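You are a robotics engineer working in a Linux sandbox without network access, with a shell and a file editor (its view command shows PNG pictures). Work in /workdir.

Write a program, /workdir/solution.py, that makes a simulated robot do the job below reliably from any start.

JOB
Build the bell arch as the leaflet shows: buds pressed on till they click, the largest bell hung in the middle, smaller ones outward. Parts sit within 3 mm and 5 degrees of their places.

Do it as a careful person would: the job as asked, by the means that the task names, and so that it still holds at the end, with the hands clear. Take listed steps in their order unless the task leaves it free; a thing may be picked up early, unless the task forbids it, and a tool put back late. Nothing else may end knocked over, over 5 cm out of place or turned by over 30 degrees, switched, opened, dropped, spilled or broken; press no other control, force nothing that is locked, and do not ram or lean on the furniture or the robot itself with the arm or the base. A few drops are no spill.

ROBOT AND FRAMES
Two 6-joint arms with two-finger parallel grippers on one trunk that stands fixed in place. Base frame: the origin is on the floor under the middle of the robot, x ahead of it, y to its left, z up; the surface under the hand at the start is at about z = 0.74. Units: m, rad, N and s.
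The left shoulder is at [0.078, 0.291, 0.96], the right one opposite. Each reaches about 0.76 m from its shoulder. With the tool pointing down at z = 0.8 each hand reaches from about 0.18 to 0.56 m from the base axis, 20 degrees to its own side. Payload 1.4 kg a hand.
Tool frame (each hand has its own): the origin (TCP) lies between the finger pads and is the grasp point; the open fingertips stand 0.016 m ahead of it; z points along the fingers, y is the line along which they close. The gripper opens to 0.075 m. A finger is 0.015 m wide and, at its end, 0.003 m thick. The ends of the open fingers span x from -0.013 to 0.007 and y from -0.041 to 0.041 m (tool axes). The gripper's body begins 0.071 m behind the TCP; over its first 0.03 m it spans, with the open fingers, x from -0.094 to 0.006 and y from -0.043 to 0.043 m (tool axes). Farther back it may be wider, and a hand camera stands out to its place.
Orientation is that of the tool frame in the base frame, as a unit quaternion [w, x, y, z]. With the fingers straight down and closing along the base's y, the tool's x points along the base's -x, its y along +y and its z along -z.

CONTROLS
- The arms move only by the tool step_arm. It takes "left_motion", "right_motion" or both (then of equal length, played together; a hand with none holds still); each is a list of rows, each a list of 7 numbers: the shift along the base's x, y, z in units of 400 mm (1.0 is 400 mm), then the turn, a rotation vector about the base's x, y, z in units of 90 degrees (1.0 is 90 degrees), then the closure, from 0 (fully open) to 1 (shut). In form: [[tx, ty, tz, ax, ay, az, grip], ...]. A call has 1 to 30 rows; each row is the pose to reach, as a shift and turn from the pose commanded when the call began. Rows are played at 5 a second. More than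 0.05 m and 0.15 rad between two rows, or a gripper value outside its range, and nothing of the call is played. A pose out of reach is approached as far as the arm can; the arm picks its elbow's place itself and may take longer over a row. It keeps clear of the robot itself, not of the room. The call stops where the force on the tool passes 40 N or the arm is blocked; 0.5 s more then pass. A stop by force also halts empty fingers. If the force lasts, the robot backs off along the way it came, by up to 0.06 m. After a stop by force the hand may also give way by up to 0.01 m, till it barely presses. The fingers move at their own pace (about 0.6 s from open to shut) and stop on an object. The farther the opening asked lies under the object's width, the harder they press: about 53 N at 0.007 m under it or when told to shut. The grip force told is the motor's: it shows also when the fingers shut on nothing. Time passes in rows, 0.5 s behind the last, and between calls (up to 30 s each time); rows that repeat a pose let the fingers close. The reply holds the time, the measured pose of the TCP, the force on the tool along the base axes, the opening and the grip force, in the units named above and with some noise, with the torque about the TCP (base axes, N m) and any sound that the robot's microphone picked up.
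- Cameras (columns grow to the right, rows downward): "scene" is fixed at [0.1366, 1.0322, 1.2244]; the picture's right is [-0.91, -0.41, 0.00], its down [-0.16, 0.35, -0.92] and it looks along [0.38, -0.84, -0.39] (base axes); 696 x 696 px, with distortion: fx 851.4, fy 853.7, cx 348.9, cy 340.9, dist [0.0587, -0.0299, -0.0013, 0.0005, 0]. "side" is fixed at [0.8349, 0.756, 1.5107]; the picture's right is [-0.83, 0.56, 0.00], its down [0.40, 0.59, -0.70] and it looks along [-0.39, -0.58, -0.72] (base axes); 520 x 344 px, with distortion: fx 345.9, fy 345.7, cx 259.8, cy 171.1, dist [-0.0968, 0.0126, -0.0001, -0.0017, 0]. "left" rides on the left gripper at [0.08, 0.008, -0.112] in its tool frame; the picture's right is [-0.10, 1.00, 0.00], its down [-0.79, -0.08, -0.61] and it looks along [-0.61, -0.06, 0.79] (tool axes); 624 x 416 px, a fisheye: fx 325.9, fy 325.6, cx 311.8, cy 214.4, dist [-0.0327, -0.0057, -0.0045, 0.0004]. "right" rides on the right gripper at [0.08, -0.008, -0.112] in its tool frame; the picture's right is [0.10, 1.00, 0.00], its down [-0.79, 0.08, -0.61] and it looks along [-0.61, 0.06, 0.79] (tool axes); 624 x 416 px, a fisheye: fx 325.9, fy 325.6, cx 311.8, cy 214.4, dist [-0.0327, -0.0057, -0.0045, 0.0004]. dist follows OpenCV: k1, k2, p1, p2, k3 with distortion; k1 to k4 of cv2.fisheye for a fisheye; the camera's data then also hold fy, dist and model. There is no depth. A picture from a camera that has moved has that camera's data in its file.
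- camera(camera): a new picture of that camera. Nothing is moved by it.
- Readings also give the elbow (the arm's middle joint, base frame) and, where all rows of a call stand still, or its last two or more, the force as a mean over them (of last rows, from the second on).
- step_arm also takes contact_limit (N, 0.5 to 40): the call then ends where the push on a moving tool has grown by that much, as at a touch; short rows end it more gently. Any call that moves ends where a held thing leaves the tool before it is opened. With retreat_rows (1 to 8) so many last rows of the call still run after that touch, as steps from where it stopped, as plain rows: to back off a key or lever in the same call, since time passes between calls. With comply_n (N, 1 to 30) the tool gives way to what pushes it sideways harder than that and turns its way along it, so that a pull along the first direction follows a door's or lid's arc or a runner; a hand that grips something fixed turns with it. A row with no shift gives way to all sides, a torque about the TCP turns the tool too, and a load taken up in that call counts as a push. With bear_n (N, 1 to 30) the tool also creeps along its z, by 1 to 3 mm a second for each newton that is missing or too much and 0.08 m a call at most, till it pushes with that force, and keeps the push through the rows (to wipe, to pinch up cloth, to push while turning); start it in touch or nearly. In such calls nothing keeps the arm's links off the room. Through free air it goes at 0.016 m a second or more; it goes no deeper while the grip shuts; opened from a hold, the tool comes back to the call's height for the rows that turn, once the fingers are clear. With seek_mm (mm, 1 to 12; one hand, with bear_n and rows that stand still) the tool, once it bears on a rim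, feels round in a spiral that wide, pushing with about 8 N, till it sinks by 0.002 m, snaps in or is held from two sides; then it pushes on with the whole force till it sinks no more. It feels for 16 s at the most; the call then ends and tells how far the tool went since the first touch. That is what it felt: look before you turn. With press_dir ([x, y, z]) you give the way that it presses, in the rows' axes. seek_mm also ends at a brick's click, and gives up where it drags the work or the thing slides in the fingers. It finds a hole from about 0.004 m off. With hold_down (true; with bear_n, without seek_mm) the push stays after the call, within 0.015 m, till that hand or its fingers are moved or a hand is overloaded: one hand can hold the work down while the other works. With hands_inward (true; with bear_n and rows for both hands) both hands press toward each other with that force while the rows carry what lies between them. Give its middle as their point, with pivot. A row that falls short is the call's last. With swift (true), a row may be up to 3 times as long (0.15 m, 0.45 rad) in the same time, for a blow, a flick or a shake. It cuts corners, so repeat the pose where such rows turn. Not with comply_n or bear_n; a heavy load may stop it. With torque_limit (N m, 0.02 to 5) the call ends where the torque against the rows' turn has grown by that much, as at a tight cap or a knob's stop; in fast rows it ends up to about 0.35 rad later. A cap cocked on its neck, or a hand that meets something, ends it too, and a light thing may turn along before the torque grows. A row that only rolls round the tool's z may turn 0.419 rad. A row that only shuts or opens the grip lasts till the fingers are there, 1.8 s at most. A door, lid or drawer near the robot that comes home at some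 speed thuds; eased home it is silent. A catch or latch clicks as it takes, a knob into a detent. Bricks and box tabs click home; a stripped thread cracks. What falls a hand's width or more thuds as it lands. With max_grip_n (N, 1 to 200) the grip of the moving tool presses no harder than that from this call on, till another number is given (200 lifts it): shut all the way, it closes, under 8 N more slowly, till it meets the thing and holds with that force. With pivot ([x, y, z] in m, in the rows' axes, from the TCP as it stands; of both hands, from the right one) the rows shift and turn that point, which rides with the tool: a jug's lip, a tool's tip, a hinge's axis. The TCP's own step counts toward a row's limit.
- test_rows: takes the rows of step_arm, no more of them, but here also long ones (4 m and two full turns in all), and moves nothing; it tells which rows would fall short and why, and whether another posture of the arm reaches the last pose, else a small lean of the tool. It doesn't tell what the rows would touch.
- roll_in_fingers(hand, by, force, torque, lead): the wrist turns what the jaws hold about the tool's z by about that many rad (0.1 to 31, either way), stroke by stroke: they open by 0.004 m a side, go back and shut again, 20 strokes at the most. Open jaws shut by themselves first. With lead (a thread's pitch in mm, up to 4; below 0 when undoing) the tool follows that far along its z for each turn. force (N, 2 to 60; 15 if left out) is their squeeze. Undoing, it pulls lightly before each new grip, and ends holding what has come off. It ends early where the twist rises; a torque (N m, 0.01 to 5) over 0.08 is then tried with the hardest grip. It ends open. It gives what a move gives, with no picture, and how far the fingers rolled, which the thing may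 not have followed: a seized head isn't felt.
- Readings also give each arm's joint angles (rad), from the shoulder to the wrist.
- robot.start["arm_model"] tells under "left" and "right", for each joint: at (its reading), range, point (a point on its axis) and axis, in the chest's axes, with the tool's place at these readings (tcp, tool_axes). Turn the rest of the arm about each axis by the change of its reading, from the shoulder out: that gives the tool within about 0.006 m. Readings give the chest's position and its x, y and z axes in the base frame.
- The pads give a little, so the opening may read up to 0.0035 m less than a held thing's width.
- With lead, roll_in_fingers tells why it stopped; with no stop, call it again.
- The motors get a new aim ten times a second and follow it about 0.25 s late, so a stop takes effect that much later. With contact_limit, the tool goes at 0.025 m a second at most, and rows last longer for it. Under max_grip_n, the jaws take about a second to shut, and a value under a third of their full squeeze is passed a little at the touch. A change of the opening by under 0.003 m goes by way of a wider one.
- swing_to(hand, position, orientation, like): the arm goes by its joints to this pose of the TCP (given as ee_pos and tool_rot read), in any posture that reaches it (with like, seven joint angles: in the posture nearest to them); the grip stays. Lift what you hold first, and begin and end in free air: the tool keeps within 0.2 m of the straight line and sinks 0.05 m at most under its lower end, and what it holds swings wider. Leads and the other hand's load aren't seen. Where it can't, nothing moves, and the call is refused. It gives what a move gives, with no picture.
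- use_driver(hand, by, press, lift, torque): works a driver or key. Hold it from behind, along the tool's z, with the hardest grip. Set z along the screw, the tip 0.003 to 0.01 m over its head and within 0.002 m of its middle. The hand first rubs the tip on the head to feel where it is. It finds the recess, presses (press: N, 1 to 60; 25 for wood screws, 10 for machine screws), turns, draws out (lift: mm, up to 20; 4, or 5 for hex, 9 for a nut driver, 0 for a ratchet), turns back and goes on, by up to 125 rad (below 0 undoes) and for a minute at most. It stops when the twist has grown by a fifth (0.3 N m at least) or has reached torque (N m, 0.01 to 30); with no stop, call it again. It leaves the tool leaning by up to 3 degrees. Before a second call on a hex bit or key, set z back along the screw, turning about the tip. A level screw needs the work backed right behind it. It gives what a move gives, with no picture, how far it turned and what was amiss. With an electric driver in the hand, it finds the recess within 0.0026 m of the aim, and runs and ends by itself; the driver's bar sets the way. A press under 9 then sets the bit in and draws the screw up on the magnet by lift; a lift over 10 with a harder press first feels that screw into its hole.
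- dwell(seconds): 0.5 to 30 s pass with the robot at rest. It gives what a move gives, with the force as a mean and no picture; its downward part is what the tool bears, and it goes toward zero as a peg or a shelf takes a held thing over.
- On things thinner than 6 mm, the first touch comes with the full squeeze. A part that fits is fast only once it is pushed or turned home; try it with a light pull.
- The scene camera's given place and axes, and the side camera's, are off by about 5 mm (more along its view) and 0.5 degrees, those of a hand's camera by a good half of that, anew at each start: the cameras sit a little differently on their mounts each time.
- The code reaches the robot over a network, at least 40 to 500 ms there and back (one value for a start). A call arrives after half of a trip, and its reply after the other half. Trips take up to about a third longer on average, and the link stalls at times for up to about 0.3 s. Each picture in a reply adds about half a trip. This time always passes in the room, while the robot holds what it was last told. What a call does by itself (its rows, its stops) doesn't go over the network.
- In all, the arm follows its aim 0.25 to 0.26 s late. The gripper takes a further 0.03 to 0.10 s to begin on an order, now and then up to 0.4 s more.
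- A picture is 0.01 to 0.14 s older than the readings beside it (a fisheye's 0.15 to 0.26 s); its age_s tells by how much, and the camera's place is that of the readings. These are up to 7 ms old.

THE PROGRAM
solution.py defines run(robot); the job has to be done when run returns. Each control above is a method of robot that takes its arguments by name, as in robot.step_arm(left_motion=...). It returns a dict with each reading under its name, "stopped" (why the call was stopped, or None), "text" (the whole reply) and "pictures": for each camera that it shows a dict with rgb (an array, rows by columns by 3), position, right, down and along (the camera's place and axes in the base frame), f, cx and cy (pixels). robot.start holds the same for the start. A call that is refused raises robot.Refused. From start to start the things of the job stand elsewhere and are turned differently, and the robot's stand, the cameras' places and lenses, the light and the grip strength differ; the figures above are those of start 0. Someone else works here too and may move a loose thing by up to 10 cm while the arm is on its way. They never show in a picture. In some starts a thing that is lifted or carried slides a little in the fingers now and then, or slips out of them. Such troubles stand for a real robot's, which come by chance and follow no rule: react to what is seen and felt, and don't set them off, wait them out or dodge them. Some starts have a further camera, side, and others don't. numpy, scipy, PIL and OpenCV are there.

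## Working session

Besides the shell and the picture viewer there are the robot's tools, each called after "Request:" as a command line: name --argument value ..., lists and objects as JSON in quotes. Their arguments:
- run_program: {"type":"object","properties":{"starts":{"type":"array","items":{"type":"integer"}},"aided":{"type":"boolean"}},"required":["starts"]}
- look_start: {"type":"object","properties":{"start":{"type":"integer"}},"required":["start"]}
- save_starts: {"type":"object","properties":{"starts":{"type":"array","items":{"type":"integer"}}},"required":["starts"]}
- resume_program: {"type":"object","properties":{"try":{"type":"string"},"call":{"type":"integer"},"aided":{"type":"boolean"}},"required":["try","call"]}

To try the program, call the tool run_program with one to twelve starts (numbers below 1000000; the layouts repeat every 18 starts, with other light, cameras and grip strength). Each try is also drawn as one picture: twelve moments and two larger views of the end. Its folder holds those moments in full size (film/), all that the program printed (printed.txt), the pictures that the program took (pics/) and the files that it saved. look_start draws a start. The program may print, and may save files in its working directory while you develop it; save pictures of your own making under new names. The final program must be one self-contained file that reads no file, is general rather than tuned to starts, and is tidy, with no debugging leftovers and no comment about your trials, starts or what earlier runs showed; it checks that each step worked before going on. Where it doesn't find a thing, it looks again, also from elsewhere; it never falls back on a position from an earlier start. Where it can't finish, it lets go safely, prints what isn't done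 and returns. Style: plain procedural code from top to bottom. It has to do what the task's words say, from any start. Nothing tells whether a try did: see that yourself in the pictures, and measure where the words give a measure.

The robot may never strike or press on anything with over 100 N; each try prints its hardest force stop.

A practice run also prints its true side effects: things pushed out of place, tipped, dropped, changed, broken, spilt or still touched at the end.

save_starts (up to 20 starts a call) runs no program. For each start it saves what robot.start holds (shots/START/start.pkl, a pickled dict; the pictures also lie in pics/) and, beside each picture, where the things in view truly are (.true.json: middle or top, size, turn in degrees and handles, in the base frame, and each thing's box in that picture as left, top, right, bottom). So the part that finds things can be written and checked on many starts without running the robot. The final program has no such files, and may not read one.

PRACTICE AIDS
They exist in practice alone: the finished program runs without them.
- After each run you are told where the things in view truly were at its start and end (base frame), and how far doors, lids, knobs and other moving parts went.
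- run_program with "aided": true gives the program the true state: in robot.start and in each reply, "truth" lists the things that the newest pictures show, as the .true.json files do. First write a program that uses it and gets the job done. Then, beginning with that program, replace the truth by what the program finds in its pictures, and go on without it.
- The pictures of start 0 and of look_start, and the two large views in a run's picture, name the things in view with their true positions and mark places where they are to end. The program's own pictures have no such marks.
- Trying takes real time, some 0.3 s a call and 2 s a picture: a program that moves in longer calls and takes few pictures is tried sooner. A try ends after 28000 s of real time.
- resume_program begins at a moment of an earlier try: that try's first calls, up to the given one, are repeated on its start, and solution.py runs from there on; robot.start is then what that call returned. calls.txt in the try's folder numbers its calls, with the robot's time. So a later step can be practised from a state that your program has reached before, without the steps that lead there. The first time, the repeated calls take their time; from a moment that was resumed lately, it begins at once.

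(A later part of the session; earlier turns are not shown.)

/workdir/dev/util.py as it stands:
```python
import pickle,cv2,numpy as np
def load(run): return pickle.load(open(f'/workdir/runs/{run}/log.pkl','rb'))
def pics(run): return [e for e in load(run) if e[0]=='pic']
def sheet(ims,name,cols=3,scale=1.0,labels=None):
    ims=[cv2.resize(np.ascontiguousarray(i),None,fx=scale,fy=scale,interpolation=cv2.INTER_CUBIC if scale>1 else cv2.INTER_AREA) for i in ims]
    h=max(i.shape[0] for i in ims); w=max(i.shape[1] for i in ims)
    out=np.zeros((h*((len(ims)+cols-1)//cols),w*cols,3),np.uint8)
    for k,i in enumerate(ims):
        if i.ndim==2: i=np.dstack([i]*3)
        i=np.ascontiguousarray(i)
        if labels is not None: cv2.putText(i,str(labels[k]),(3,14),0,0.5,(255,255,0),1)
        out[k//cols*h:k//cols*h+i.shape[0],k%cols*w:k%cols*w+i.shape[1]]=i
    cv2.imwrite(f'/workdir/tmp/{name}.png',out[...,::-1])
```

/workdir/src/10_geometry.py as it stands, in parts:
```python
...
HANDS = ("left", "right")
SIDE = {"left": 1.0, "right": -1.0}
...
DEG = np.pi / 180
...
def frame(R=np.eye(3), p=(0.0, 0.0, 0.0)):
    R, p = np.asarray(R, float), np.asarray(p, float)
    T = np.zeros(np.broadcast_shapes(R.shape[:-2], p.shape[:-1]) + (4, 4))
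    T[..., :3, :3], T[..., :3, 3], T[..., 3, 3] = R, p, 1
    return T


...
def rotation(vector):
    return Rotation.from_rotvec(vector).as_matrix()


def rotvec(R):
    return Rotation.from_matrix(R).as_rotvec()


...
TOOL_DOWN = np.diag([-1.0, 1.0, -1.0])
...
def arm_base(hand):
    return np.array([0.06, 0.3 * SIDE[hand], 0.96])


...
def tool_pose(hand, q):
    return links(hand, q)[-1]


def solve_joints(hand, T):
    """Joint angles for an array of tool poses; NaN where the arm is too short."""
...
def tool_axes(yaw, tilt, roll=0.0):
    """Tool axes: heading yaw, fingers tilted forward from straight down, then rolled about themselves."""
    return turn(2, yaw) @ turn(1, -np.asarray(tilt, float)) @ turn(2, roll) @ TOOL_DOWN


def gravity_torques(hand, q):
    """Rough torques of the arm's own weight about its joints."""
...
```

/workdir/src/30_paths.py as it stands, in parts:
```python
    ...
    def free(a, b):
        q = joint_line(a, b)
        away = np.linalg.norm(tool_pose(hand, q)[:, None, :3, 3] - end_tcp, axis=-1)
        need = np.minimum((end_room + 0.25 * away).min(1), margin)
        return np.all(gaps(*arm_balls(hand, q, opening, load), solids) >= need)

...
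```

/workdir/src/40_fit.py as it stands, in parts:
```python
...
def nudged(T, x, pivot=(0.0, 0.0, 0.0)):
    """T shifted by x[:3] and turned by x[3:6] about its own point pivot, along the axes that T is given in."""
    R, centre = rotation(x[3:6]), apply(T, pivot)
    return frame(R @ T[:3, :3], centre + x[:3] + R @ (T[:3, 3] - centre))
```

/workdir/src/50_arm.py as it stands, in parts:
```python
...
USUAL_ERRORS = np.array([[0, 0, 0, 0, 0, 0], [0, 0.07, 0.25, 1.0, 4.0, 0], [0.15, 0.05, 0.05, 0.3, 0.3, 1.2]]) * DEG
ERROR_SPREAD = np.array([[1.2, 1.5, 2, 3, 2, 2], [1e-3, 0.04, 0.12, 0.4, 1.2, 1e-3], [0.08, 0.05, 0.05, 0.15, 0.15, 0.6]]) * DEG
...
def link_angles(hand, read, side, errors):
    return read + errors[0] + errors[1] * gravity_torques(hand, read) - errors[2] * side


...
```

```bash
cd /workdir; cat src/50_arm.py src/60_look.py; cat build.sh dev/lib.py dev/proxy.py dev/surv.py dev/exp_survey.py dev/t8.py dev/t11.py dev/t13.py
```

```text
# ---------------------------------------------------------------- driving an arm
# A joint rests short of its command by its friction, and its link lies off its reading by an offset,
# by a sag under the arm's weight and by the play of its gear. arm.errors holds these three rows.

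FRICTION = np.array([0.25, 0.85, 0.8, 0.7, 0.65, 0.55]) * DEG
USUAL_ERRORS = np.array([[0, 0, 0, 0, 0, 0], [0, 0.07, 0.25, 1.0, 4.0, 0], [0.15, 0.05, 0.05, 0.3, 0.3, 1.2]]) * DEG
ERROR_SPREAD = np.array([[1.2, 1.5, 2, 3, 2, 2], [1e-3, 0.04, 0.12, 0.4, 1.2, 1e-3], [0.08, 0.05, 0.05, 0.15, 0.15, 0.6]]) * DEG
FULL_OPENING = 0.075


def read_joints(reply, hand):
    q, s = reply[hand + "_joint angles"], SIDE[hand]
    return np.array([-s * q[0], q[1], q[3], q[4], s * (q[5] - np.pi / 2), s * q[6]])


def new_arm(reply, hand):
    read, picture = read_joints(reply, hand), reply["pictures"][hand]
    grey = picture["rgb"][360:400, 260:360].mean((0, 1))
    return SimpleNamespace(hand=hand, cast=grey / grey.mean(), read=read, lead=np.zeros(6), side=np.zeros(6), errors=USUAL_ERRORS.copy(),
                           mount=inverse(tool_pose(hand, read)) @ camera_pose(picture), asked=FULL_OPENING,
                           opening=reply[hand + "_gripper_width"], force=np.zeros(3), held=None, grasp=None)


def link_angles(hand, read, side, errors):
    return read + errors[0] + errors[1] * gravity_torques(hand, read) - errors[2] * side


def posture(arm):
    return link_angles(arm.hand, arm.read, arm.side, arm.errors)


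def pose(arm):
    return tool_pose(arm.hand, posture(arm))


def play_side(arm, side, change):
    return np.clip(side + change / np.maximum(arm.errors[2], 0.02 * DEG), -1, 1)


def commands(arm, postures):
    """The joint commands under which the links pass through these postures."""
    rows, before, side, lead = [], posture(arm), arm.side, arm.lead
    for q in postures:
        moving = np.abs(q - before) > 0.02 * DEG
        side, lead = np.where(moving, np.sign(q - before), side), np.where(moving, np.sign(q - before) * FRICTION, lead)
        read = q
        for _ in range(3):
            read = read + q - link_angles(arm.hand, read, side, arm.errors)
        rows.append(read + lead)
        before = np.where(moving, q, before)
    return np.array(rows)


def motion_rows(arm, aims):
    start, T = tool_pose(arm.hand, arm.read + arm.lead), tool_pose(arm.hand, aims)
    return np.c_[(T[:, :3, 3] - start[:3, 3]) / 0.4, rotvec(T[:, :3, :3] @ start[:3, :3].T) / (np.pi / 2),
                 np.full(len(T), np.clip(1 - arm.asked / FULL_OPENING, 0, 1))].tolist()


def take_readings(arm, reply, aims, whole):
    """Follow the joints' friction and play through the commands that were played."""
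    read = read_joints(reply, arm.hand)
    if not whole:
        aims = aims[:np.argmin(np.abs(aims - read).max(1))]
    guess, way = arm.read, np.zeros(6)
    for aim in aims:
        change = np.clip(guess, aim - FRICTION, aim + FRICTION) - guess
        guess, way = guess + change, np.where(np.abs(change) > 0.01 * DEG, np.sign(change), way)
        arm.side = play_side(arm, arm.side, change)
    travelled = np.abs(guess - arm.read) > 2.5 * DEG
    arm.side = np.where(travelled, arm.side, play_side(arm, arm.side, read - guess))
    way = np.where(travelled | (np.abs(read - arm.read) < 0.1 * DEG), way * travelled, np.sign(read - arm.read))
    rest = np.clip(aims[-1] - read, -FRICTION, FRICTION) if whole else np.zeros(6)
    arm.lead = np.where((way != 0) & whole, way * FRICTION, rest)
    arm.read, arm.opening = read, reply[arm.hand + "_gripper_width"]
    arm.force = np.array(reply[arm.hand + "_ft_force"])


def play(job, arm, postures, **options):
    """Take the arm through these postures, one a row. Returns the last reply, with "whole" set if none was cut short."""
    postures = list(postures)
    while True:
        aims = commands(arm, postures[:30])
        reply = job.robot.step_arm(**{arm.hand + "_motion": motion_rows(arm, aims)}, **options)
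        whole = not reply["stopped"] and not any(" hand " in key for key in reply)
        take_readings(arm, reply, aims, whole)
        postures = postures[30:]
        if not whole or not postures:
            return dict(reply, whole=whole)


def set_fingers(job, arm, opening, **options):
    arm.asked = opening
    return play(job, arm, [posture(arm)], **options)


def settle(job, arm, T, tolerance=0.0007, point=(0.0, 0.0, 0.0), turn_weight=0.03):
    """Bring a point of the tool exactly to where it lies in T, stirring as few joints as will do."""
    for _ in range(5):
        q = posture(arm)
        now, near = tool_pose(arm.hand, q), tool_pose(arm.hand, q + 1e-4 * np.eye(6))
        miss = np.r_[apply(T, point) - apply(now, point), turn_weight * rotvec(T[:3, :3] @ now[:3, :3].T)]
        slope = np.c_[near[:, :3, :3] @ point + near[:, :3, 3] - apply(now, point),
                      turn_weight * rotvec(near[:, :3, :3] @ now[:3, :3].T)].T / 1e-4
        noise = np.linalg.norm(slope, axis=0) * np.array([0.1, 0.05, 0.05, 0.07, 0.07, 0.5]) * DEG
        best, change = np.linalg.norm(miss), None
        if np.linalg.norm(miss[:3]) < tolerance and np.linalg.norm(miss[3:]) < 1.5 * tolerance:
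            return True
        for joints in (list(c) for count in range(1, 7) for c in combinations(range(6), count)):
            steps = np.linalg.solve(slope[:, joints].T @ slope[:, joints] + 1e-5 * np.eye(len(joints)), slope[:, joints].T @ miss)
            left = np.linalg.norm(np.r_[miss - slope[:, joints] @ steps, noise[joints]])
            if left < best:
                best, change = left, np.eye(6)[:, joints] @ steps
        if change is None:
            return True
        if not play(job, arm, timed(arm.hand, [q, q + change], 0.5) + [q + change])["whole"]:
            return False
    return np.linalg.norm(apply(T, point) - apply(pose(arm), point)) < 3 * tolerance


# ---------------------------------------------------------------- looking, and finding the arms' errors

def other_arm(job, arm):
    return job.arms[HANDS[1 - HANDS.index(arm.hand)]]


def finger_places(mount, opening):
    return [inverse(mount) @ frame(p=(0, side * opening / 2, 0)) for side in (1, -1)]


def hand_view(job, arm, picture):
    """A hand's picture with the camera's true pose, the fingers that screen it, and the other arm masked out."""
    view = make_view(picture, arm.cast)
    view.update(hand=arm.hand, read=arm.read, side=arm.side, opening=arm.opening, T=pose(arm) @ arm.mount)
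    view["fingers"] = list(zip((job.shapes["finger_a"], job.shapes["finger_b"]), finger_places(arm.mount, arm.opening)))
    other = other_arm(job, arm)
    centres, radii = arm_balls(other.hand, posture(other)[None], other.opening)
    mask = view["usable"].astype(np.uint8)
    for centre, radius in zip(apply(inverse(view["T"]), centres[0]), radii):
        if centre[2] > 0:
            size = 1.15 * picture["f"] * (radius + 0.008) / np.linalg.norm(centre)
            cv2.circle(mask, tuple(project(view["lens"], centre).astype(int).tolist()), int(size), 0, -1)
    view["usable"] = mask > 0
    for shape, T in view["fingers"]:
        cv2.fillConvexPoly(mask, cv2.convexHull(project(view["lens"], apply(T, shape["edges"][:, :3])).astype(np.int32)), 0)
    view["clear"] = cv2.erode(mask, np.ones((7, 7), np.uint8)) > 0
    return view


def take_view(job, arm):
    return hand_view(job, arm, job.robot.camera(camera=arm.hand)["pictures"][arm.hand])


def calibrate_mount(job, arm, views):
    """Where the camera sits on the hand, from the outline of the fingers."""
    targets = [(view, shape, []) for view in views for shape, _ in view["fingers"]]
    found = fit(targets, lambda x: [T for view in views for T in finger_places(nudged(arm.mount, x), view["opening"])],
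                [0.003] * 3 + [0.005] * 3, reaches=(18, 8, 4, 2, 2), guesses=400)
    arm.mount = nudged(arm.mount, found["x"])
    for view in views:
        view["fingers"] = [(shape, T) for (shape, _), T in zip(view["fingers"], finger_places(arm.mount, view["opening"]))]


GROUND_LOW, GROUND_CELL, GROUND_CELLS = np.array([0.1, -0.6]), 0.004, (190, 390)


def ground_points(height):
    x, y = GROUND_LOW[:, None, None] + GROUND_CELL * np.indices(GROUND_CELLS)
    return np.stack([x, y, np.broadcast_to(height, x.shape)], -1)


def votes(views, points, value):
    """The mean of value(view) at these points over the views that show them, nearer views counting more, and its weight."""
    total, weight = np.zeros(points.shape[:-1]), np.zeros(points.shape[:-1])
    for view in views:
        pixels = pixels_of(view, points)
        share = pick(view["clear"], pixels) * np.minimum(0.4 / np.linalg.norm(points - view["T"][:3, 3], axis=-1), 1.0) ** 3
        total, weight = total + share * pick(value(view), pixels), weight + share
    return total / (weight + 0.05), weight


def best_rectangles(image, half, yaws, border=0.02):
    """For each yaw, the score and place of the rectangle that stands out most from its border in a ground map."""
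    reach = int((np.hypot(*half) + border) / GROUND_CELL) + 2
    cells = np.moveaxis(np.indices((2 * reach + 1,) * 2) - reach, 0, -1) * GROUND_CELL
    results = []
    for yaw in yaws:
        out = (np.abs(cells @ turn(2, yaw)[:2, :2]) - half).max(-1)
        inside, ring = out < 0, (out >= 0) & (out < border)
        score = cv2.filter2D(image.astype(np.float32), -1, (inside / inside.sum() - ring / ring.sum()).astype(np.float32),
                             borderType=cv2.BORDER_CONSTANT)
        spot = np.array(np.unravel_index(np.argmax(score), score.shape))
        results.append((score.max(), *(GROUND_LOW + GROUND_CELL * spot), yaw))
    return sorted(results, reverse=True)


def calibrate_arms(job, views):
    """The board's place and both arms' errors, from the outline of the felt in all views."""
    felt, _ = votes(views, ground_points(FELT_TOP), lambda view: view["stuff"][..., FELT])
    _, x0, y0, yaw0 = best_rectangles(felt, np.array(FELT_HALF) * MM, np.arange(-30, 31, 3) * DEG, 0.04)[0]

    def cameras(x):
        errors = dict(zip(HANDS, USUAL_ERRORS + x[3:].reshape(2, 3, 6)))
        return [tool_pose(v["hand"], link_angles(v["hand"], v["read"], v["side"], errors[v["hand"]])) @ job.arms[v["hand"]].mount
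                for v in views]

    def board(x):
        return flat_frame(x0 + x[0], y0 + x[1], FELT_TOP, yaw0 + x[2])

    spread = np.r_[0.02, 0.02, 0.05, ERROR_SPREAD.ravel(), ERROR_SPREAD.ravel()]
    targets = [(view, job.shapes["board"], view["fingers"]) for view in views]
    found = fit(targets, lambda x: inverse(np.array(cameras(x))) @ board(x), spread, reaches=(60, 40, 20, 10, 5, 3), spacing=8.0)
    for hand, errors in zip(HANDS, USUAL_ERRORS + found["x"][3:].reshape(2, 3, 6)):
        job.arms[hand].errors = errors
    for view, T in zip(views, cameras(found["x"])):
        view["T"] = T
    job.board = board(found["x"])
    return found["match"]
#!/bin/bash
cd /workdir; cat src/*.py $@ > solution.py; python -c "import ast;ast.parse(open('solution.py').read())" && wc -l solution.py
import glob,os,sys,time,pickle
os.environ.setdefault('OMP_NUM_THREADS','1')
sys.path.insert(0,'/workdir/dev')
for _f in sorted(glob.glob('/workdir/src/*.py')): exec(compile(open(_f).read(),_f,'exec'))
from util import sheet
from proxy import read
np.set_printoptions(precision=2,suppress=True,linewidth=170)
COL=[(0,255,0),(0,255,255),(255,255,0),(255,0,255),(255,128,0),(120,120,255)]
def draw(view,items,K=2,crop=None,flip=True):
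    im=cv2.resize((255*(view['rgb'].clip(0,255)/255.)**0.75).astype(np.uint8),None,fx=K,fy=K,interpolation=cv2.INTER_CUBIC); allp=[]
    for shape,T,screens in items:
        P,N,st,px=visible_outline(view,shape,T,screens); allp.append(px)
        for u,s in zip(px,st): cv2.circle(im,tuple(int(v) for v in (u+0.5)*K),0 if K<3 else 1,COL[s],-1)
    if crop:
        p=allp[0]; c=((p.min(0)+p.max(0))/2*K).astype(int) if len(p) else np.array([300,200])*K
        im=np.pad(im,((crop,crop),(crop,crop),(0,0)))[c[1]+crop//2:c[1]+crop//2+crop,c[0]+crop//2:c[0]+crop//2+crop]
    return im[::-1,::-1] if flip and view['lens']['model']=='fisheye' else im
def kind_of(name): return [k for k in ('large','medium','small','tiny','bud','post','lintel','plinth','board','leaflet') if k in name][0]
import pickle,time,traceback
class Proxy:
    def __init__(s,robot):
        s._r=robot; s.start=robot.start; s.Refused=robot.Refused; s.n=0; s.f=open('log.pk','wb'); s.note('start',{},robot.start); s.t0=time.time(); s.clock=0; s.npic=0
    def note(s,name,kw,r): pickle.dump((name,kw,r),s.f); s.f.flush()
    def __getattr__(s,name):
        def call(**kw):
            s.n+=1
            r=getattr(s._r,name)(**kw); s.note(name,kw,{k:v for k,v in r.items() if k!='text'}); s.clock=r.get('clock',s.clock); s.npic+=name=='camera'
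            return r
        return call
def read(run):
    out=[]
    with open(f'/workdir/runs/{run}/log.pk','rb') as f:
        while True:
            try: out.append(pickle.load(f))
            except EOFError: return out
from lib import *
RUNS={int(d.split('start')[1]):os.path.basename(d) for d in glob.glob('/workdir/runs/00[56]_*')}
def survey_data(n):
    L=read(RUNS[n]); out=[]; truth={}
    for i,e in enumerate(L):
        if e[0]=='view': h=e[1]['hand']; out.append((h,e[2],L[i+1][2]['pictures'][h]))
        if isinstance(e[2],dict):
            for t in e[2].get('truth',[]): truth[(t['name'],tuple(t['centre']))]=t
    return L[0][2],out,list(truth.values())
if __name__=='__main__':
    s,out,truth=survey_data(int(sys.argv[1]))
    sheet([p['rgb'][::-1,::-1] if h in HANDS else cv2.resize(p['rgb'],(416*p['rgb'].shape[1]//p['rgb'].shape[0],416))[:,:624] for h,a,p in out],'a',4,0.8)
def load_job(n,SH):
    s,out,truth=survey_data(n); job=SimpleNamespace(shapes=SH,arms={h:new_arm(s,h) for h in HANDS}); views=[]
    for h,arms,p in out:
        if h not in HANDS: continue
        for k in HANDS: job.arms[k].read,job.arms[k].side=arms[k].read,arms[k].side
        views.append(hand_view(job,job.arms[h],p))
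    return job,views,truth


import sys,copy; sys.path.insert(0,'/workdir/dev')
from proxy import Proxy
SURVEY={"left":[(.27,.20,1.0,-15,0),(.45,.27,.99,-65,8),(.42,.36,.99,0,32),(.40,.45,.99,75,10),(.36,.54,.99,-30,10),(.22,.57,.99,25,0),(.27,.44,1.0,10,0)],
        "right":[(.27,-.07,.99,15,0),(.39,-.08,.99,75,12),(.42,-.16,.99,10,30),(.44,-.22,.99,-60,12),(.43,-.40,.99,55,8),(.26,-.4,1.0,-5,0),(.28,-.24,1.0,-10,0)]}
def run(robot):
    robot=Proxy(robot); job=SimpleNamespace(robot=robot); arms={h:new_arm(robot.start,h) for h in HANDS}
    truth=robot.start['truth']
    for h in HANDS:
        arm=arms[h]
        for k,(x,y,z,yaw,tilt) in enumerate(SURVEY[h]):
            q=solve_joints(h,frame(tool_axes(yaw*DEG,tilt*DEG),(x,y,z)))
            r=play(job,arm,timed(h,[posture(arm),q])+[q]*2)
            if not r['whole']: print('short',h,k,r['stopped'],[k for k in r if ' hand ' in k])
            robot.note('view',{'hand':h,'aim':q},copy.deepcopy(arms)); truth+=robot.camera(camera=h)['truth']
    for c in ('scene','side'): robot.note('view',{'hand':c},copy.deepcopy(arms)); truth+=robot.camera(camera=c)['truth']
    b=[t for t in truth if 'board' in t['name']][0]['centre']; rng=np.random.default_rng(1)
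    if round(b[0]*1000)%3==0:
        h='left'; arm=arms[h]; T0=frame(tool_axes(0,0.6),(.4,.3,1.0)); out=[]
        play(job,arm,timed(h,[posture(arm),solve_joints(h,T0)]))
        for k in range(10):
            T=shifted(T0,rng.normal(size=3)*.002); n=robot.n; ok=settle(job,arm,T); out.append(f"{robot.n-n}:{np.linalg.norm(pose(arm)[:3,3]-T[:3,3])*1000:.1f}")
        print(*out)
from surv import *
SH=make_shapes(); cal={}
for n in sorted(RUNS):
    job,views,truth=load_job(n,SH); t0=time.time()
    for h in HANDS: calibrate_mount(job,job.arms[h],[v for v in views if v['hand']==h])
    t1=time.time(); m=calibrate_arms(job,views); b=[t for t in truth if 'board' in t['name']][0]
    print(n,f'{t1-t0:.1f} {time.time()-t1:.1f} {m:.2f}',(job.board[:2,3]-b['centre'][:2])*1000,round(yaw_of(job.board)/DEG-90-b['yaw'],1),job.arms['left'].errors[0]/DEG,job.arms['right'].errors[0]/DEG,job.arms['left'].errors[2,5]/DEG)
    cal[n]=(job.arms,job.board,[v['T'] for v in views])
    if n==7: sheet([draw(v,[(SH['board'],inverse(v['T'])@job.board,v['fingers'])],2) for v in views[:14:3]+views[8:9]],'a',2,.8)
pickle.dump(cal,open('../tmp/cal.pkl','wb'))
from surv import *
SH=S=make_shapes(); cal=pickle.load(open('../tmp/cal.pkl','rb')); res={}
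for n in sorted(RUNS):
    if n in (7,11): continue
    job,views,truth=load_job(n,SH); arms,B,Ts=cal[n]; tr={kind_of(t['name']):t for t in truth}
    def tf(t,z): return flat_frame(*t['centre'][:2],z,(t['yaw']+90)*DEG)
    B0=tf(tr['board'],.758); P0=tf(tr['plinth'],.758); L0=tf(tr['lintel'],tr['lintel']['foot_top_z'][0])@frame(p=(0.0195,0,0))
    Ts=[B0@inverse(B)@T for T in Ts]
    for v in views: v['fingers']=[(s,T) for (s,_),T in zip(v['fingers'],finger_places(arms[v['hand']].mount,.075))]
    def place(x):
        O=[B0,nudged(P0,np.r_[x[0:2],0,0,0,x[2]]),nudged(L0,np.r_[x[3:6],0,x[6:8]])]
        return [C@o for k,T in enumerate(Ts) for C in [inverse(nudged(T,x[8+6*k:14+6*k]))] for o in O]
    P=place(np.zeros(8+6*len(Ts))); tg=[]
    for k,v in enumerate(views):
        tg+=[(v,S['board'],v['fingers']+[(S['plinth'],P[3*k+1]),(S['lintel'],P[3*k+2])]),(v,S['plinth'],v['fingers']+[(S['lintel'],P[3*k+2])]),(v,S['lintel'],v['fingers']+[(S['plinth'],P[3*k+1])])]
    r=fit(tg,place,[.001,.001,.005,.002,.001,.0001,.005,.005]+([.01]*3+[.03]*3)*len(Ts),reaches=(10,5,3),spacing=4)
    x=r['x']; res[n]=[(v['hand'],v['read'],v['side'],nudged(T,x[8+6*k:14+6*k]),r['doubt'][8+6*k:14+6*k],arms[v['hand']].mount) for k,(v,T) in enumerate(zip(views,Ts))]
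    print(n,round(r['match'],2),end='; ')
pickle.dump(res,open('../tmp/free.pkl','wb'))
print(np.array([e[4] for e in res[0]])*1000)
from lib import *
cal=pickle.load(open('../tmp/cal.pkl','rb'))
for n in range(18):
    s=pickle.load(open(f'../shots/{n}/start.pkl','rb'))
    print(n,*[(tool_pose(h,read_joints(s,h))[:3,3]-s[h+'_ee_pos'])*1000 for h in HANDS],s['chest position'],*([cal[n][0][h].mount[:3,3]*1000 for h in HANDS] if n in cal else []))
print(s['arm_model']['left']); print(s.keys())
```

View /workdir/start0/pics/000_scene.png

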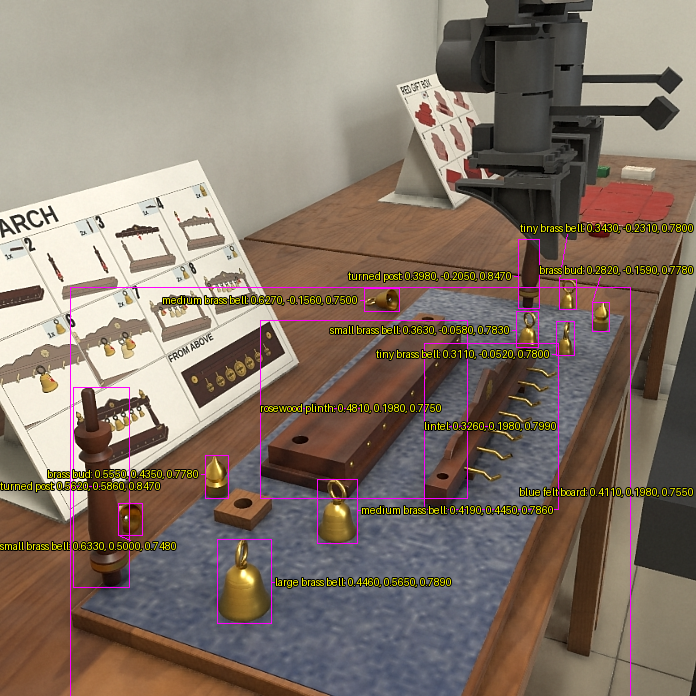

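```bash
cd /workdir/dev; cat > t14.py <<'E'
from lib import *
from scipy.optimize import least_squares
F=pickle.load(open('../tmp/free.pkl','rb'))
def cam(h,read,side,mount,x,mode):
    err=np.array([x[0:6],x[6:12],x[12:18]])
    T=tool_pose(h,link_angles(h,read,side,err))
    b=arm_base(h)
    R=rotation(x[21:24]); T=frame(R@T[:3,:3],b+x[18:21]+R@(T[:3,3]-b))
    return T@mount
for name,base,tilt in (('none',1e-6,1e-6),('shift',.02,1e-6),('tilt',1e-6,.03),('both',.02,.03)):
  out=[];rs=[]
  for n,L in F.items():
    for h in HANDS:
        E=[e for e in L if e[0]==h]
        x0=np.r_[USUAL_ERRORS.ravel(),np.zeros(6)]; sp=np.r_[ERROR_SPREAD.ravel(),[base]*3,[tilt]*2,1e-6]
        def res(u,raw=False):
            x=x0+u*sp; r=[]
            for _,read,side,T,doubt,mount in E:
                C=cam(h,read,side,mount,x,0); d=np.r_[T[:3,3]-C[:3,3],rotvec(T[:3,:3]@C[:3,:3].T)]
                r.append(d if raw else d/np.sqrt((3*doubt)**2+np.r_[[.0007]*3,[.003]*3]**2))
            return np.array(r) if raw else np.r_[np.ravel(r),u]
        s=least_squares(res,np.zeros(24),loss='soft_l1'); x=x0+s.x*sp
        rs.append(s.cost); out.append((n,h,x,s.cost))
  print(name,np.round(np.median(rs),1),np.round(np.mean(rs),1))
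  if name in('shift','both'):
    for n,h,x,c in out: print(n,h[0],x[:6]/DEG,x[7:11]/DEG,np.round(x[17]/DEG,2),x[18:21]*1000,x[21:23]/DEG,round(c))
E
time python t14.py
```

```text
none 20.0 24.9
shift 10.9 11.8
0 l [ 0.02 -0.06 -0.06  1.66 -1.36 -2.5 ] [0.06 0.22 0.38 3.47] 0.06 [10.14  0.    6.29] [-0. -0.] 21
0 r [-0.69 -0.26 -0.65  0.03  0.72 -0.66] [0.06 0.22 0.71 3.41] 0.12 [0.66 0.33 4.77] [-0. -0.] 10
1 l [-0.6  -0.6  -0.44 -2.73  1.46  0.14] [0.06 0.23 0.89 3.3 ] 0.06 [-9.4  -0.77  7.18] [-0. -0.] 8
1 r [-0.36 -0.05 -1.42 -2.68 -0.79 -3.79] [0.05 0.23 0.77 3.03] 0.08 [-14.55   1.14   4.16] [-0. -0.] 15
2 l [-0.44 -0.41  0.1   0.24  0.35 -0.68] [0.06 0.23 0.65 3.02] 0.14 [5.68 0.39 6.14] [-0. -0.] 13
2 r [-0.61 -0.45 -1.32 -3.72  0.4   2.37] [0.06 0.21 0.81 3.14] 0.11 [-20.85   3.68   3.37] [-0. -0.] 10
3 l [ 0.63 -0.28 -0.31 -3.17 -2.06  1.94] [0.06 0.24 0.95 3.29] 0.01 [-11.65   2.16   9.4 ] [ 0. -0.] 12
3 r [-0.13 -0.11 -0.94 -2.01  1.01 -0.41] [0.06 0.22 0.89 3.27] -0.02 [-9.   -2.36  5.38] [-0. -0.] 13
4 l [ 0.11 -0.45  0.32 -0.02 -1.53 -0.49] [0.06 0.23 0.6  3.  ] 0.05 [4.12 2.28 6.1 ] [-0. -0.] 20
4 r [ 0.06 -0.1  -1.32 -1.71 -1.37 -2.54] [0.06 0.2  0.67 2.77] -0.03 [-10.49   0.7    4.07] [-0. -0.] 11
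5 l [ 0.16 -0.52 -0.9  -0.42  0.3   1.94] [0.06 0.21 0.43 3.12] 0.19 [-3.16 -0.4   3.23] [-0. -0.] 7
5 r [-0.16 -0.06 -0.68  0.08  1.28 -1.4 ] [0.05 0.22 0.59 2.86] 0.14 [ 2.97 -4.07  5.65] [-0. -0.] 12
6 l [-0.27 -0.52 -2.18 -7.45 -0.84  3.7 ] [0.07 0.21 0.89 3.28] 0.23 [-34.37   8.83   0.94] [-0. -0.] 11
6 r [-0.61 -0.27 -1.07 -0.76  0.41  0.94] [0.05 0.21 0.62 3.11] 0.22 [-6.9   3.3   4.33] [-0. -0.] 7
8 l [ 0.2  -0.31 -0.08 -1.47  0.11 -0.77] [0.07 0.24 0.99 2.98] 0.1 [-4.19 -1.85  7.78] [-0. -0.] 11
8 r [ 0.59 -0.7  -1.44 -3.96 -0.91 -1.41] [0.06 0.21 0.82 3.13] -0.01 [-15.02  -2.52   1.63] [ 0. -0.] 10
12 l [ 0.34 -0.53  0.2   2.19 -1.84 -0.98] [0.05 0.22 0.23 2.88] 0.13 [13.24  1.92  4.77] [-0. -0.] 10
12 r [-0.05 -0.09 -2.59 -4.78 -0.48  1.07] [0.06 0.21 0.73 3.  ] 0.01 [-28.01   1.25   0.79] [-0. -0.] 12
13 l [ 0.32 -0.87  0.38 -0.57 -1.12  1.89] [0.07 0.24 0.63 3.08] 0.05 [2.44 2.15 6.9 ] [-0. -0.] 10
13 r [-0.46 -0.34 -0.64  0.64  1.31  1.31] [0.06 0.21 0.64 3.17] -0.02 [ 2.93 -0.26  3.91] [-0. -0.] 14
14 l [-0.28 -0.41 -0.24 -0.14 -0.94 -1.4 ] [0.06 0.22 0.71 3.18] 0.1 [2.55 3.31 6.37] [-0. -0.] 10
14 r [-0.01 -0.39  0.04  2.31 -0.42 -1.56] [0.05 0.22 0.56 2.47] 0.07 [10.47  1.12  4.94] [ 0. -0.] 9
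16 l [-0.07 -0.29 -0.21 -1.32 -0.24 -1.87] [0.07 0.23 0.98 2.89] 0.12 [-2.68 -0.83  7.56] [-0. -0.] 14
16 r [-0.57 -0.66 -0.41 -0.13  0.24  3.83] [0.07 0.22 0.8  3.15] -0.04 [1.5  4.83 4.12] [ 0. -0.] 12
17 l [ 0.02 -0.6   0.45 -0.32  0.36 -0.95] [0.07 0.25 0.98 2.89] 0.01 [ 4.54 -1.2   8.59] [-0. -0.] 10
17 r [-0.17 -0.38 -0.31  0.23  0.24  2.61] [0.07 0.23 0.86 3.08] -0.16 [4.56 1.76 6.29] [ 0. -0.] 14
tilt 14.6 20.3
both 7.7 7.7
0 l [-0.04  0.5   0.24  1.92 -0.91 -2.45] [0.06 0.24 0.45 3.1 ] 0.08 [13.52 -0.38  4.86] [-0.18 -1.34] 9
0 r [-0.66  0.23 -0.49  0.41  1.15 -0.75] [0.06 0.22 0.57 3.36] 0.1 [ 3.6  -0.38  2.83] [-0.05 -1.15] 6
1 l [-0.58 -0.24 -0.38 -2.4   1.53  0.12] [0.06 0.23 0.9  3.54] 0.06 [-7.25 -0.74  5.53] [ 0.02 -0.85] 6
1 r [-0.34  0.49 -1.31 -2.2  -0.4  -3.89] [0.05 0.22 0.6  2.8 ] 0.08 [-11.54   0.25   2.02] [-0.1  -1.19] 11
2 l [-0.48 -0.01  0.41  0.52  0.57 -0.64] [0.06 0.24 0.72 3.28] 0.15 [9.15 0.67 4.7 ] [-0.   -1.21] 7
2 r [-0.59 -0.23 -1.3  -3.52  0.8   2.26] [0.06 0.21 0.79 2.97] 0.09 [-19.13   2.56   2.4 ] [-0.25 -0.62] 8
3 l [ 0.66  0.34 -0.27 -2.59 -2.07  1.93] [0.07 0.24 0.97 3.4 ] 0.02 [-8.32  2.92  6.58] [ 0.27 -1.35] 6
3 r [-0.24  0.6  -0.81 -1.46  1.65 -0.39] [0.06 0.22 0.8  3.22] 0.03 [-5.24 -3.12  2.78] [-0.22 -1.56] 7
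4 l [ 0.14  0.1   0.66  0.46 -1.1  -0.53] [0.07 0.24 0.57 3.49] 0.05 [8.72 2.13 3.71] [ 0.05 -1.61] 8
4 r [ 0.12  0.33 -1.2  -1.36 -1.07 -2.66] [0.07 0.2  0.54 3.11] -0.04 [-7.68 -0.09  2.2 ] [-0.01 -1.04] 8
5 l [ 0.12 -0.27 -0.97 -0.16  0.36  1.98] [0.06 0.21 0.51 3.31] 0.2 [-1.84 -0.14  1.62] [ 0.02 -0.55] 6
5 r [-0.09  0.39 -0.47  0.37  1.65 -1.52] [0.05 0.22 0.37 2.98] 0.14 [ 5.59 -4.97  3.97] [-0.05 -1.04] 9
6 l [-0.27 -0.25 -2.02 -7.35 -0.62  3.66] [0.07 0.21 0.91 3.58] 0.22 [-32.81   8.15   0.17] [-0.21 -0.62] 9
6 r [-0.59 -0.09 -1.04 -0.6   0.51  0.9 ] [0.05 0.21 0.58 2.99] 0.22 [-5.85  3.05  3.45] [ 0.   -0.43] 6
8 l [ 0.2   0.09  0.16 -1.1   0.3  -0.77] [0.08 0.25 1.   3.4 ] 0.1 [-0.92 -1.64  6.07] [ 0.08 -1.14] 5
8 r [ 0.55 -0.36 -1.48 -3.54 -0.74 -1.4 ] [0.07 0.22 0.83 3.19] 0.02 [-13.02  -2.47  -0.3 ] [ 0.03 -0.79] 9
12 l [ 0.28 -0.3   0.18  2.46 -1.77 -0.92] [0.06 0.23 0.33 2.98] 0.14 [14.83  2.31  3.18] [ 0.03 -0.64] 8
12 r [ 0.01  0.11 -2.25 -4.78 -0.02  0.88] [0.06 0.21 0.58 2.92] 0.03 [-25.8   -0.52   0.63] [-0.38 -0.69] 10
13 l [ 0.3  -0.59  0.42 -0.32 -0.86  1.9 ] [0.07 0.24 0.66 3.35] 0.05 [4.15 1.66 5.38] [-0.19 -0.71] 8
13 r [-0.41  0.22 -0.44  1.03  1.75  1.21] [0.06 0.22 0.42 2.76] -0.03 [ 5.89 -1.28  1.97] [-0.08 -1.21] 8
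14 l [-0.26 -0.16 -0.31  0.18 -0.76 -1.43] [0.07 0.22 0.71 3.35] 0.11 [4.21 2.91 4.43] [-0.06 -0.68] 6
14 r [ 0.05 -0.07  0.1   2.64 -0.37 -1.63] [0.06 0.22 0.48 2.85] 0.07 [12.55  1.24  2.95] [ 0.22 -0.79] 7
16 l [-0.07  0.11  0.15 -1.02  0.02 -1.87] [0.07 0.24 1.01 3.38] 0.12 [ 1.   -0.82  6.13] [ 0.01 -1.25] 7
16 r [-0.59 -0.41 -0.35  0.06  0.49  3.83] [0.07 0.22 0.8  3.04] -0.03 [3.02 4.58 3.06] [-0.03 -0.63] 10
17 l [-0.   -0.3   0.68 -0.07  0.57 -0.93] [0.07 0.26 0.99 3.35] 0.0 [ 7.18 -1.22  7.48] [-0.05 -0.94] 6
17 r [-0.25  0.13 -0.15  0.66  0.61  2.66] [0.08 0.24 0.88 3.24] -0.14 [7.82 1.77 3.95] [ 0.01 -1.32] 11
real	0m54.084s
user	0m53.742s
sys	0m0.076s
```

View /workdir/tmp/leaf.png

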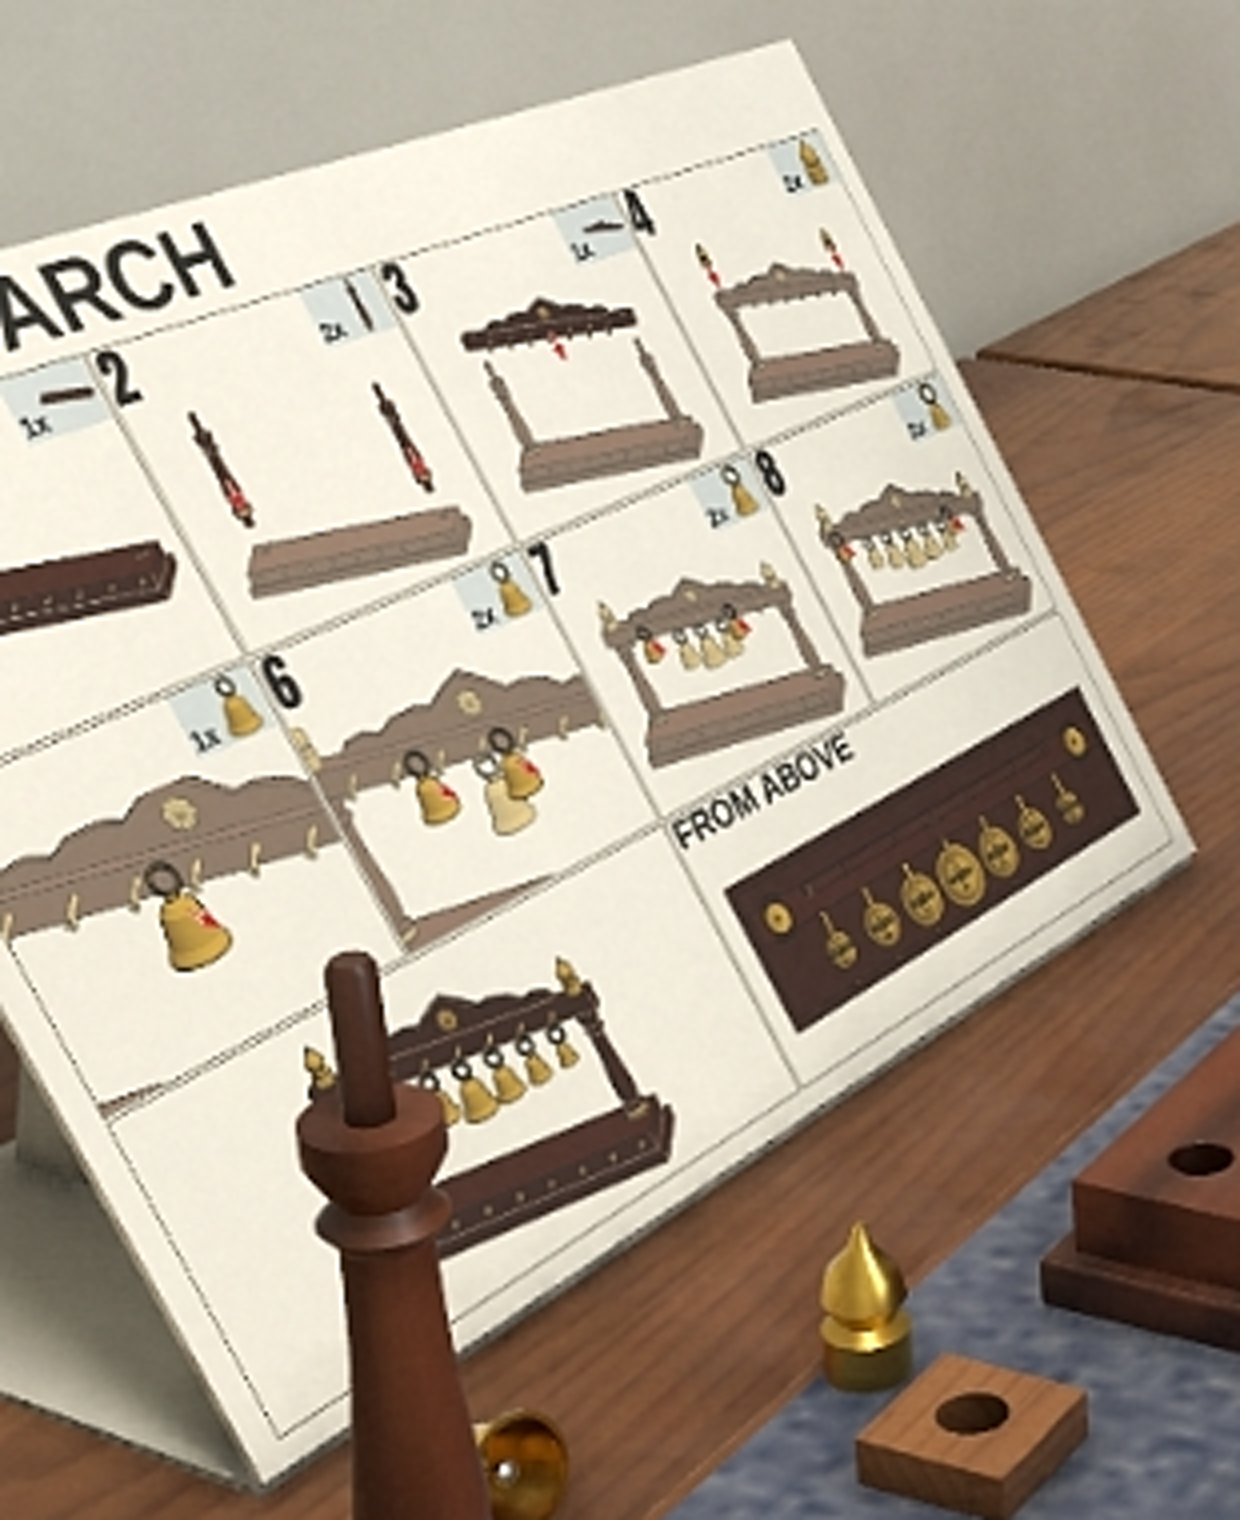

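```bash
cd /workdir/dev; cat > t15.py <<'E'
from lib import *
from scipy.optimize import least_squares
F=pickle.load(open('../tmp/free.pkl','rb'))
def cam(h,read,side,g,mount,x):
    T=tool_pose(h,read+x[0:6]+x[6:12]*g-x[12:18]*side)
    b=arm_base(h)
    R=rotation(x[21:24]); T=frame(R@T[:,:3,:3],b+x[18:21]+(T[:,:3,3]-b)@R.T)
    return T@nudged(mount,x[24:30])
U=np.array([[0,0,0,0,0,0],[0,.06,.22,.7,3.1,0],[.1,.05,.05,.2,.2,.1]])*DEG
SP=np.array([[1.2,1.5,2,4,2,3],[1e-3,.04,.1,.3,.6,1e-3],[.08,.05,.05,.15,.15,.15]])*DEG
out=[]
for n,L in F.items():
    for h in HANDS:
        E=[e for e in L if e[0]==h]
        read=np.array([e[1] for e in E]); side=np.array([e[2] for e in E]); T=np.array([e[3] for e in E]); doubt=np.array([e[4] for e in E]); g=np.array([gravity_torques(h,r) for r in read])
        x0=np.r_[U.ravel(),np.zeros(12)]; sp=np.r_[SP.ravel(),[.03]*3,.03,.03,1e-6,[.0005]*3,[.002]*3]
        def res(u,raw=False):
            C=cam(h,read,side,g,E[0][5],x0+u*sp); d=np.c_[T[:,:3,3]-C[:,:3,3],rotvec(T[:,:3,:3]@C[:,:3,:3].transpose(0,2,1))]
            return d if raw else np.r_[(d/np.sqrt((3*doubt)**2+np.r_[[.0005]*3,[.002]*3]**2)).ravel(),u]
        s=least_squares(res,np.zeros(30),loss='soft_l1'); x=x0+s.x*sp; out.append((n,h,x,res(s.x,True)))
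        # tcp error at reference poses
X=np.array([o[2] for o in out]); S=np.array([SIDE[o[1]] for o in out])
print('mean',X.mean(0)[:18].reshape(3,6)/DEG,X.mean(0)[18:21]*1000,X.mean(0)[21:24]/DEG,X.mean(0)[24:27]*1000,X.mean(0)[27:]/DEG)
print('std',X.std(0)[:18].reshape(3,6)/DEG,X.std(0)[18:21]*1000,X.std(0)[21:24]/DEG)
A=np.c_[X[:,:6]/DEG,np.ones(len(X)),S]
for k,nm,sc in ((18,'x',1e3),(19,'y',1e3),(20,'z',1e3),(21,'rx',1/DEG),(22,'ry',1/DEG)):
    c=np.linalg.lstsq(A,X[:,k]*sc,rcond=None)[0]; print(nm,c,'res',(A@c-X[:,k]*sc).std().round(2))
R=np.array([o[3] for o in out]); print('res rms',np.sqrt(np.median(R**2,axis=(0,1)))*np.r_[[1e3]*3,[1/DEG]*3]*1.48)
for h in HANDS: print(np.median(R[S==SIDE[h]],0)*np.r_[[1e3]*3,[1/DEG]*3])
for p,tilt in (((.3,0,.98),0),((.4,0,.8),0),((.45,-.1,.85),0),((.5,-.1,.95),45),((.4,.2,.8),0)):
    D=[]
    for n,h,x,_ in out:
        q=solve_joints(h,frame(tool_axes(0,tilt*DEG),np.array(p)*[1,SIDE[h],1]+[0,.3*SIDE[h],0]))[None]
        D.append((cam(h,q,0*q,gravity_torques(h,q[0])[None],np.eye(4),np.r_[x[:24],np.zeros(6)])[0,:3,3]-tool_pose(h,q)[0,:3,3])*[1,SIDE[h],1]*1000)
    print(p,tilt,np.mean(D,0),np.std(D,0))
E
time python t15.py
```

```text
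mean [[-0.12  0.07 -0.25 -0.9   0.1  -0.02]
 [ 0.    0.05  0.21  0.57  2.95  0.  ]
 [ 0.13  0.05  0.05  0.09  0.03  0.06]] [-1.4   0.55  4.  ] [-0.06 -0.97 -0.  ] [ 0.02  0.06 -0.01] [ 0.03 -0.06 -0.01]
std [[0.36 0.31 0.71 2.34 1.04 1.97]
 [0.   0.01 0.01 0.1  0.04 0.  ]
 [0.02 0.01 0.01 0.04 0.07 0.06]] [11.73  2.68  1.93] [0.14 0.33 0.  ]
x [ 1.48 -0.04  3.91  4.07  0.49 -0.09  3.35  0.43] res 1.44
y [-5.61 -0.62  0.02 -0.04 -2.57  0.7   0.16  0.07] res 0.72
z [-0.44  1.03  3.02 -0.55  0.1  -0.04  4.11  0.01] res 1.04
rx [ 0.14 -0.04  0.05  0.02 -0.01 -0.   -0.02  0.  ] res 0.11
ry [-0.1  -0.86 -0.36  0.05 -0.01 -0.02 -0.96  0.02] res 0.14
res rms [0.75 0.51 0.65 0.13 0.12 0.08]
[[ 0.13 -0.02 -0.65 -0.02  0.   -0.01]
 [ 0.51 -0.23  0.42 -0.01 -0.04  0.  ]
 [ 0.61 -0.63 -0.62  0.03 -0.35 -0.1 ]
 [-0.73 -0.52 -0.14  0.25  0.13 -0.03]
 [-0.07  0.18  0.51 -0.12  0.03 -0.02]
 [-0.08  0.34  0.55 -0.    0.12 -0.01]
 [-0.37  0.15  0.04  0.06 -0.    0.07]]
[[ 0.02  0.39  0.22 -0.09  0.02 -0.02]
 [ 0.09 -0.43 -0.03  0.17 -0.    0.05]
 [-0.55  0.39 -0.14 -0.02 -0.34 -0.01]
 [-1.64 -0.3  -0.49 -0.27 -0.13  0.12]
 [ 0.64 -0.08  0.15  0.12  0.   -0.01]
 [ 0.18  0.06  0.14 -0.02  0.02  0.01]
 [ 0.22 -0.1  -0.24 -0.08  0.05 -0.05]]
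(0.3, 0, 0.98) 0 [-1.2  -0.17  3.33] [1.57 1.07 0.52]
(0.4, 0, 0.8) 0 [-0.64  0.15  4.37] [2.41 0.95 0.87]
(0.45, -0.1, 0.85) 0 [-1.1   0.59  3.2 ] [1.48 2.52 0.66]
(0.5, -0.1, 0.95) 45 [-5.26  0.59  1.79] [2.09 2.69 8.25]
(0.4, 0.2, 0.8) 0 [-0.45 -0.79  3.02] [2.6  6.69 0.85]
real	0m3.724s
user	0m3.633s
sys	0m0.072s
```

```bash
cd /workdir/dev; cat > t16.py <<'E'
from lib import *
from scipy.optimize import least_squares
from scipy.sparse import lil_matrix
F=pickle.load(open('../tmp/free.pkl','rb'))
D=[]
for n,L in F.items():
    for h in HANDS:
        E=[e for e in L if e[0]==h]
        read=np.array([e[1] for e in E]); D.append((n,h,read,np.array([e[2] for e in E]),np.array([e[3] for e in E]),np.array([e[4] for e in E]),np.array([gravity_torques(h,r) for r in read]),E[0][5]))
QR=solve_joints('left',frame(TOOL_DOWN,(.3,.3,.98)))
def model(d,G,x):
    n,h,read,side,T,doubt,g,mount=d
    sag=np.r_[0,G[0:4],0]; off=x[:6]+np.r_[0,G[4:7],0,0]; back=G[7:13]
    shift=tool_pose(h,QR)[:3,3]-tool_pose(h,QR+x[:6])[:3,3]+G[13:16]+x[6:9]
    C=tool_pose(h,read+off+sag*g-back*side); b=arm_base(h); R=rotation([0,G[16],0])
    C=frame(R@C[:,:3,:3],b+shift+(C[:,:3,3]-b)@R.T)@nudged(mount,x[9:15]+G[17:23]*[1,SIDE[h],1,SIDE[h],1,SIDE[h]])
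    return np.c_[T[:,:3,3]-C[:,:3,3],rotvec(T[:,:3,:3]@C[:,:3,:3].transpose(0,2,1))]
sx=np.r_[np.array([.5,.5,.8,2.5,1.2,2])*DEG,.002,.0015,.001,[.0005]*3,[.002]*3]
for name,tl,ms in (('tilt',.03,1e-7),('notilt',1e-7,1e-7),('notilt+mount',1e-7,1)):
    sg=np.r_[[5*DEG]*4,[3*DEG]*3,[.3*DEG]*6,[.02]*3,tl,[.003*ms]*3,[.02*ms]*3]
    def res(u,raw=False):
        G=u[:23]*sg; r=[]
        for k,d in enumerate(D):
            v=u[23+15*k:38+15*k]; e=model(d,G,v*sx)
            r.append(e if raw else np.r_[(e/np.sqrt((2*d[5])**2+np.r_[[.0004]*3,[.0015]*3]**2)).ravel(),v])
        return np.array(r) if raw else np.r_[np.ravel(r),u[:23]]
    J=lil_matrix((57*len(D)+23,23+15*len(D))); J[:,:23]=1
    for k in range(len(D)): J[57*k:57*k+57,23+15*k:38+15*k]=1
    s=least_squares(res,np.zeros(J.shape[1]),jac_sparsity=J,x_scale='jac',max_nfev=15,tr_options=dict(atol=1e-10,btol=1e-10,maxiter=2000)); G=s.x[:23]*sg; X=s.x[23:].reshape(-1,15)*sx
    print(name,round(s.cost),'sag',G[:4]/DEG,'off',G[4:7]/DEG,'back',G[7:13]/DEG,'shift',G[13:16]*1e3,'tilt',round(G[16]/DEG,2),'mount',G[17:20]*1e3,G[20:]/DEG)
    print('  std',X.std(0)[:6]/DEG,X.std(0)[6:12]*1e3,X.std(0)[12:]/DEG,'rms',np.sqrt(np.median(res(s.x,True)**2,axis=(0,1)))*np.r_[[1e3]*3,[1/DEG]*3]*1.48)
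print(D[0][6])
E
time python t16.py
```

```text
tilt 331 sag [0.03 0.24 0.17 0.59] off [ 0.21 -0.1  -0.87] back [0.15 0.02 0.05 0.05 0.08 0.07] shift [-0.18  0.36  5.24] tilt -0.99 mount [ 0.  0. -0.] [ 0. -0.  0.]
  std [0.3  0.18 0.44 2.47 0.95 1.95] [1.19 0.86 0.4  0.19 0.12 0.13] [0.06 0.07 0.01] rms [0.76 0.64 0.8  0.15 0.16 0.1 ]
notilt 722 sag [ 0.05 -0.07  0.32 -2.87] off [-0.38  2.8  -2.37] back [0.15 0.13 0.1  0.05 0.42 0.07] shift [-2.62 -0.11 12.74] tilt -0.0 mount [ 0. -0.  0.] [-0. -0. -0.]
  std [0.32 0.19 0.47 2.46 0.91 1.94] [1.22 0.92 0.43 0.2  0.13 0.12] [0.05 0.08 0.02] rms [0.91 0.83 1.14 0.37 0.26 0.12]
notilt+mount 626 sag [ 0.02 -0.14  0.34  2.6 ] off [ 0.03  3.01 -2.05] back [0.16 0.13 0.09 0.09 0.3  0.05] shift [-3.02  0.04 11.64] tilt -0.0 mount [-0.25  0.12 -0.78] [-0.03 -0.68  0.03]
  std [0.32 0.2  0.44 2.49 0.92 1.93] [1.26 0.86 0.41 0.17 0.11 0.12] [0.05 0.08 0.01] rms [0.91 0.61 0.97 0.32 0.27 0.09]
[[ 0.    5.19  5.09  0.03 -0.    0.  ]
 [ 0.    8.96  5.14  0.17  0.08  0.  ]
 [ 0.    6.11  5.98  0.9   0.05  0.  ]
 [ 0.    8.28  5.24  0.24 -0.1   0.  ]
 [ 0.    8.65  5.15  0.17  0.11  0.  ]
 [ 0.    7.59  5.1   0.04  0.    0.  ]
 [ 0.    5.65  5.12  0.07 -0.    0.  ]]
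real	0m17.126s
user	0m17.073s
sys	0m0.048s
```

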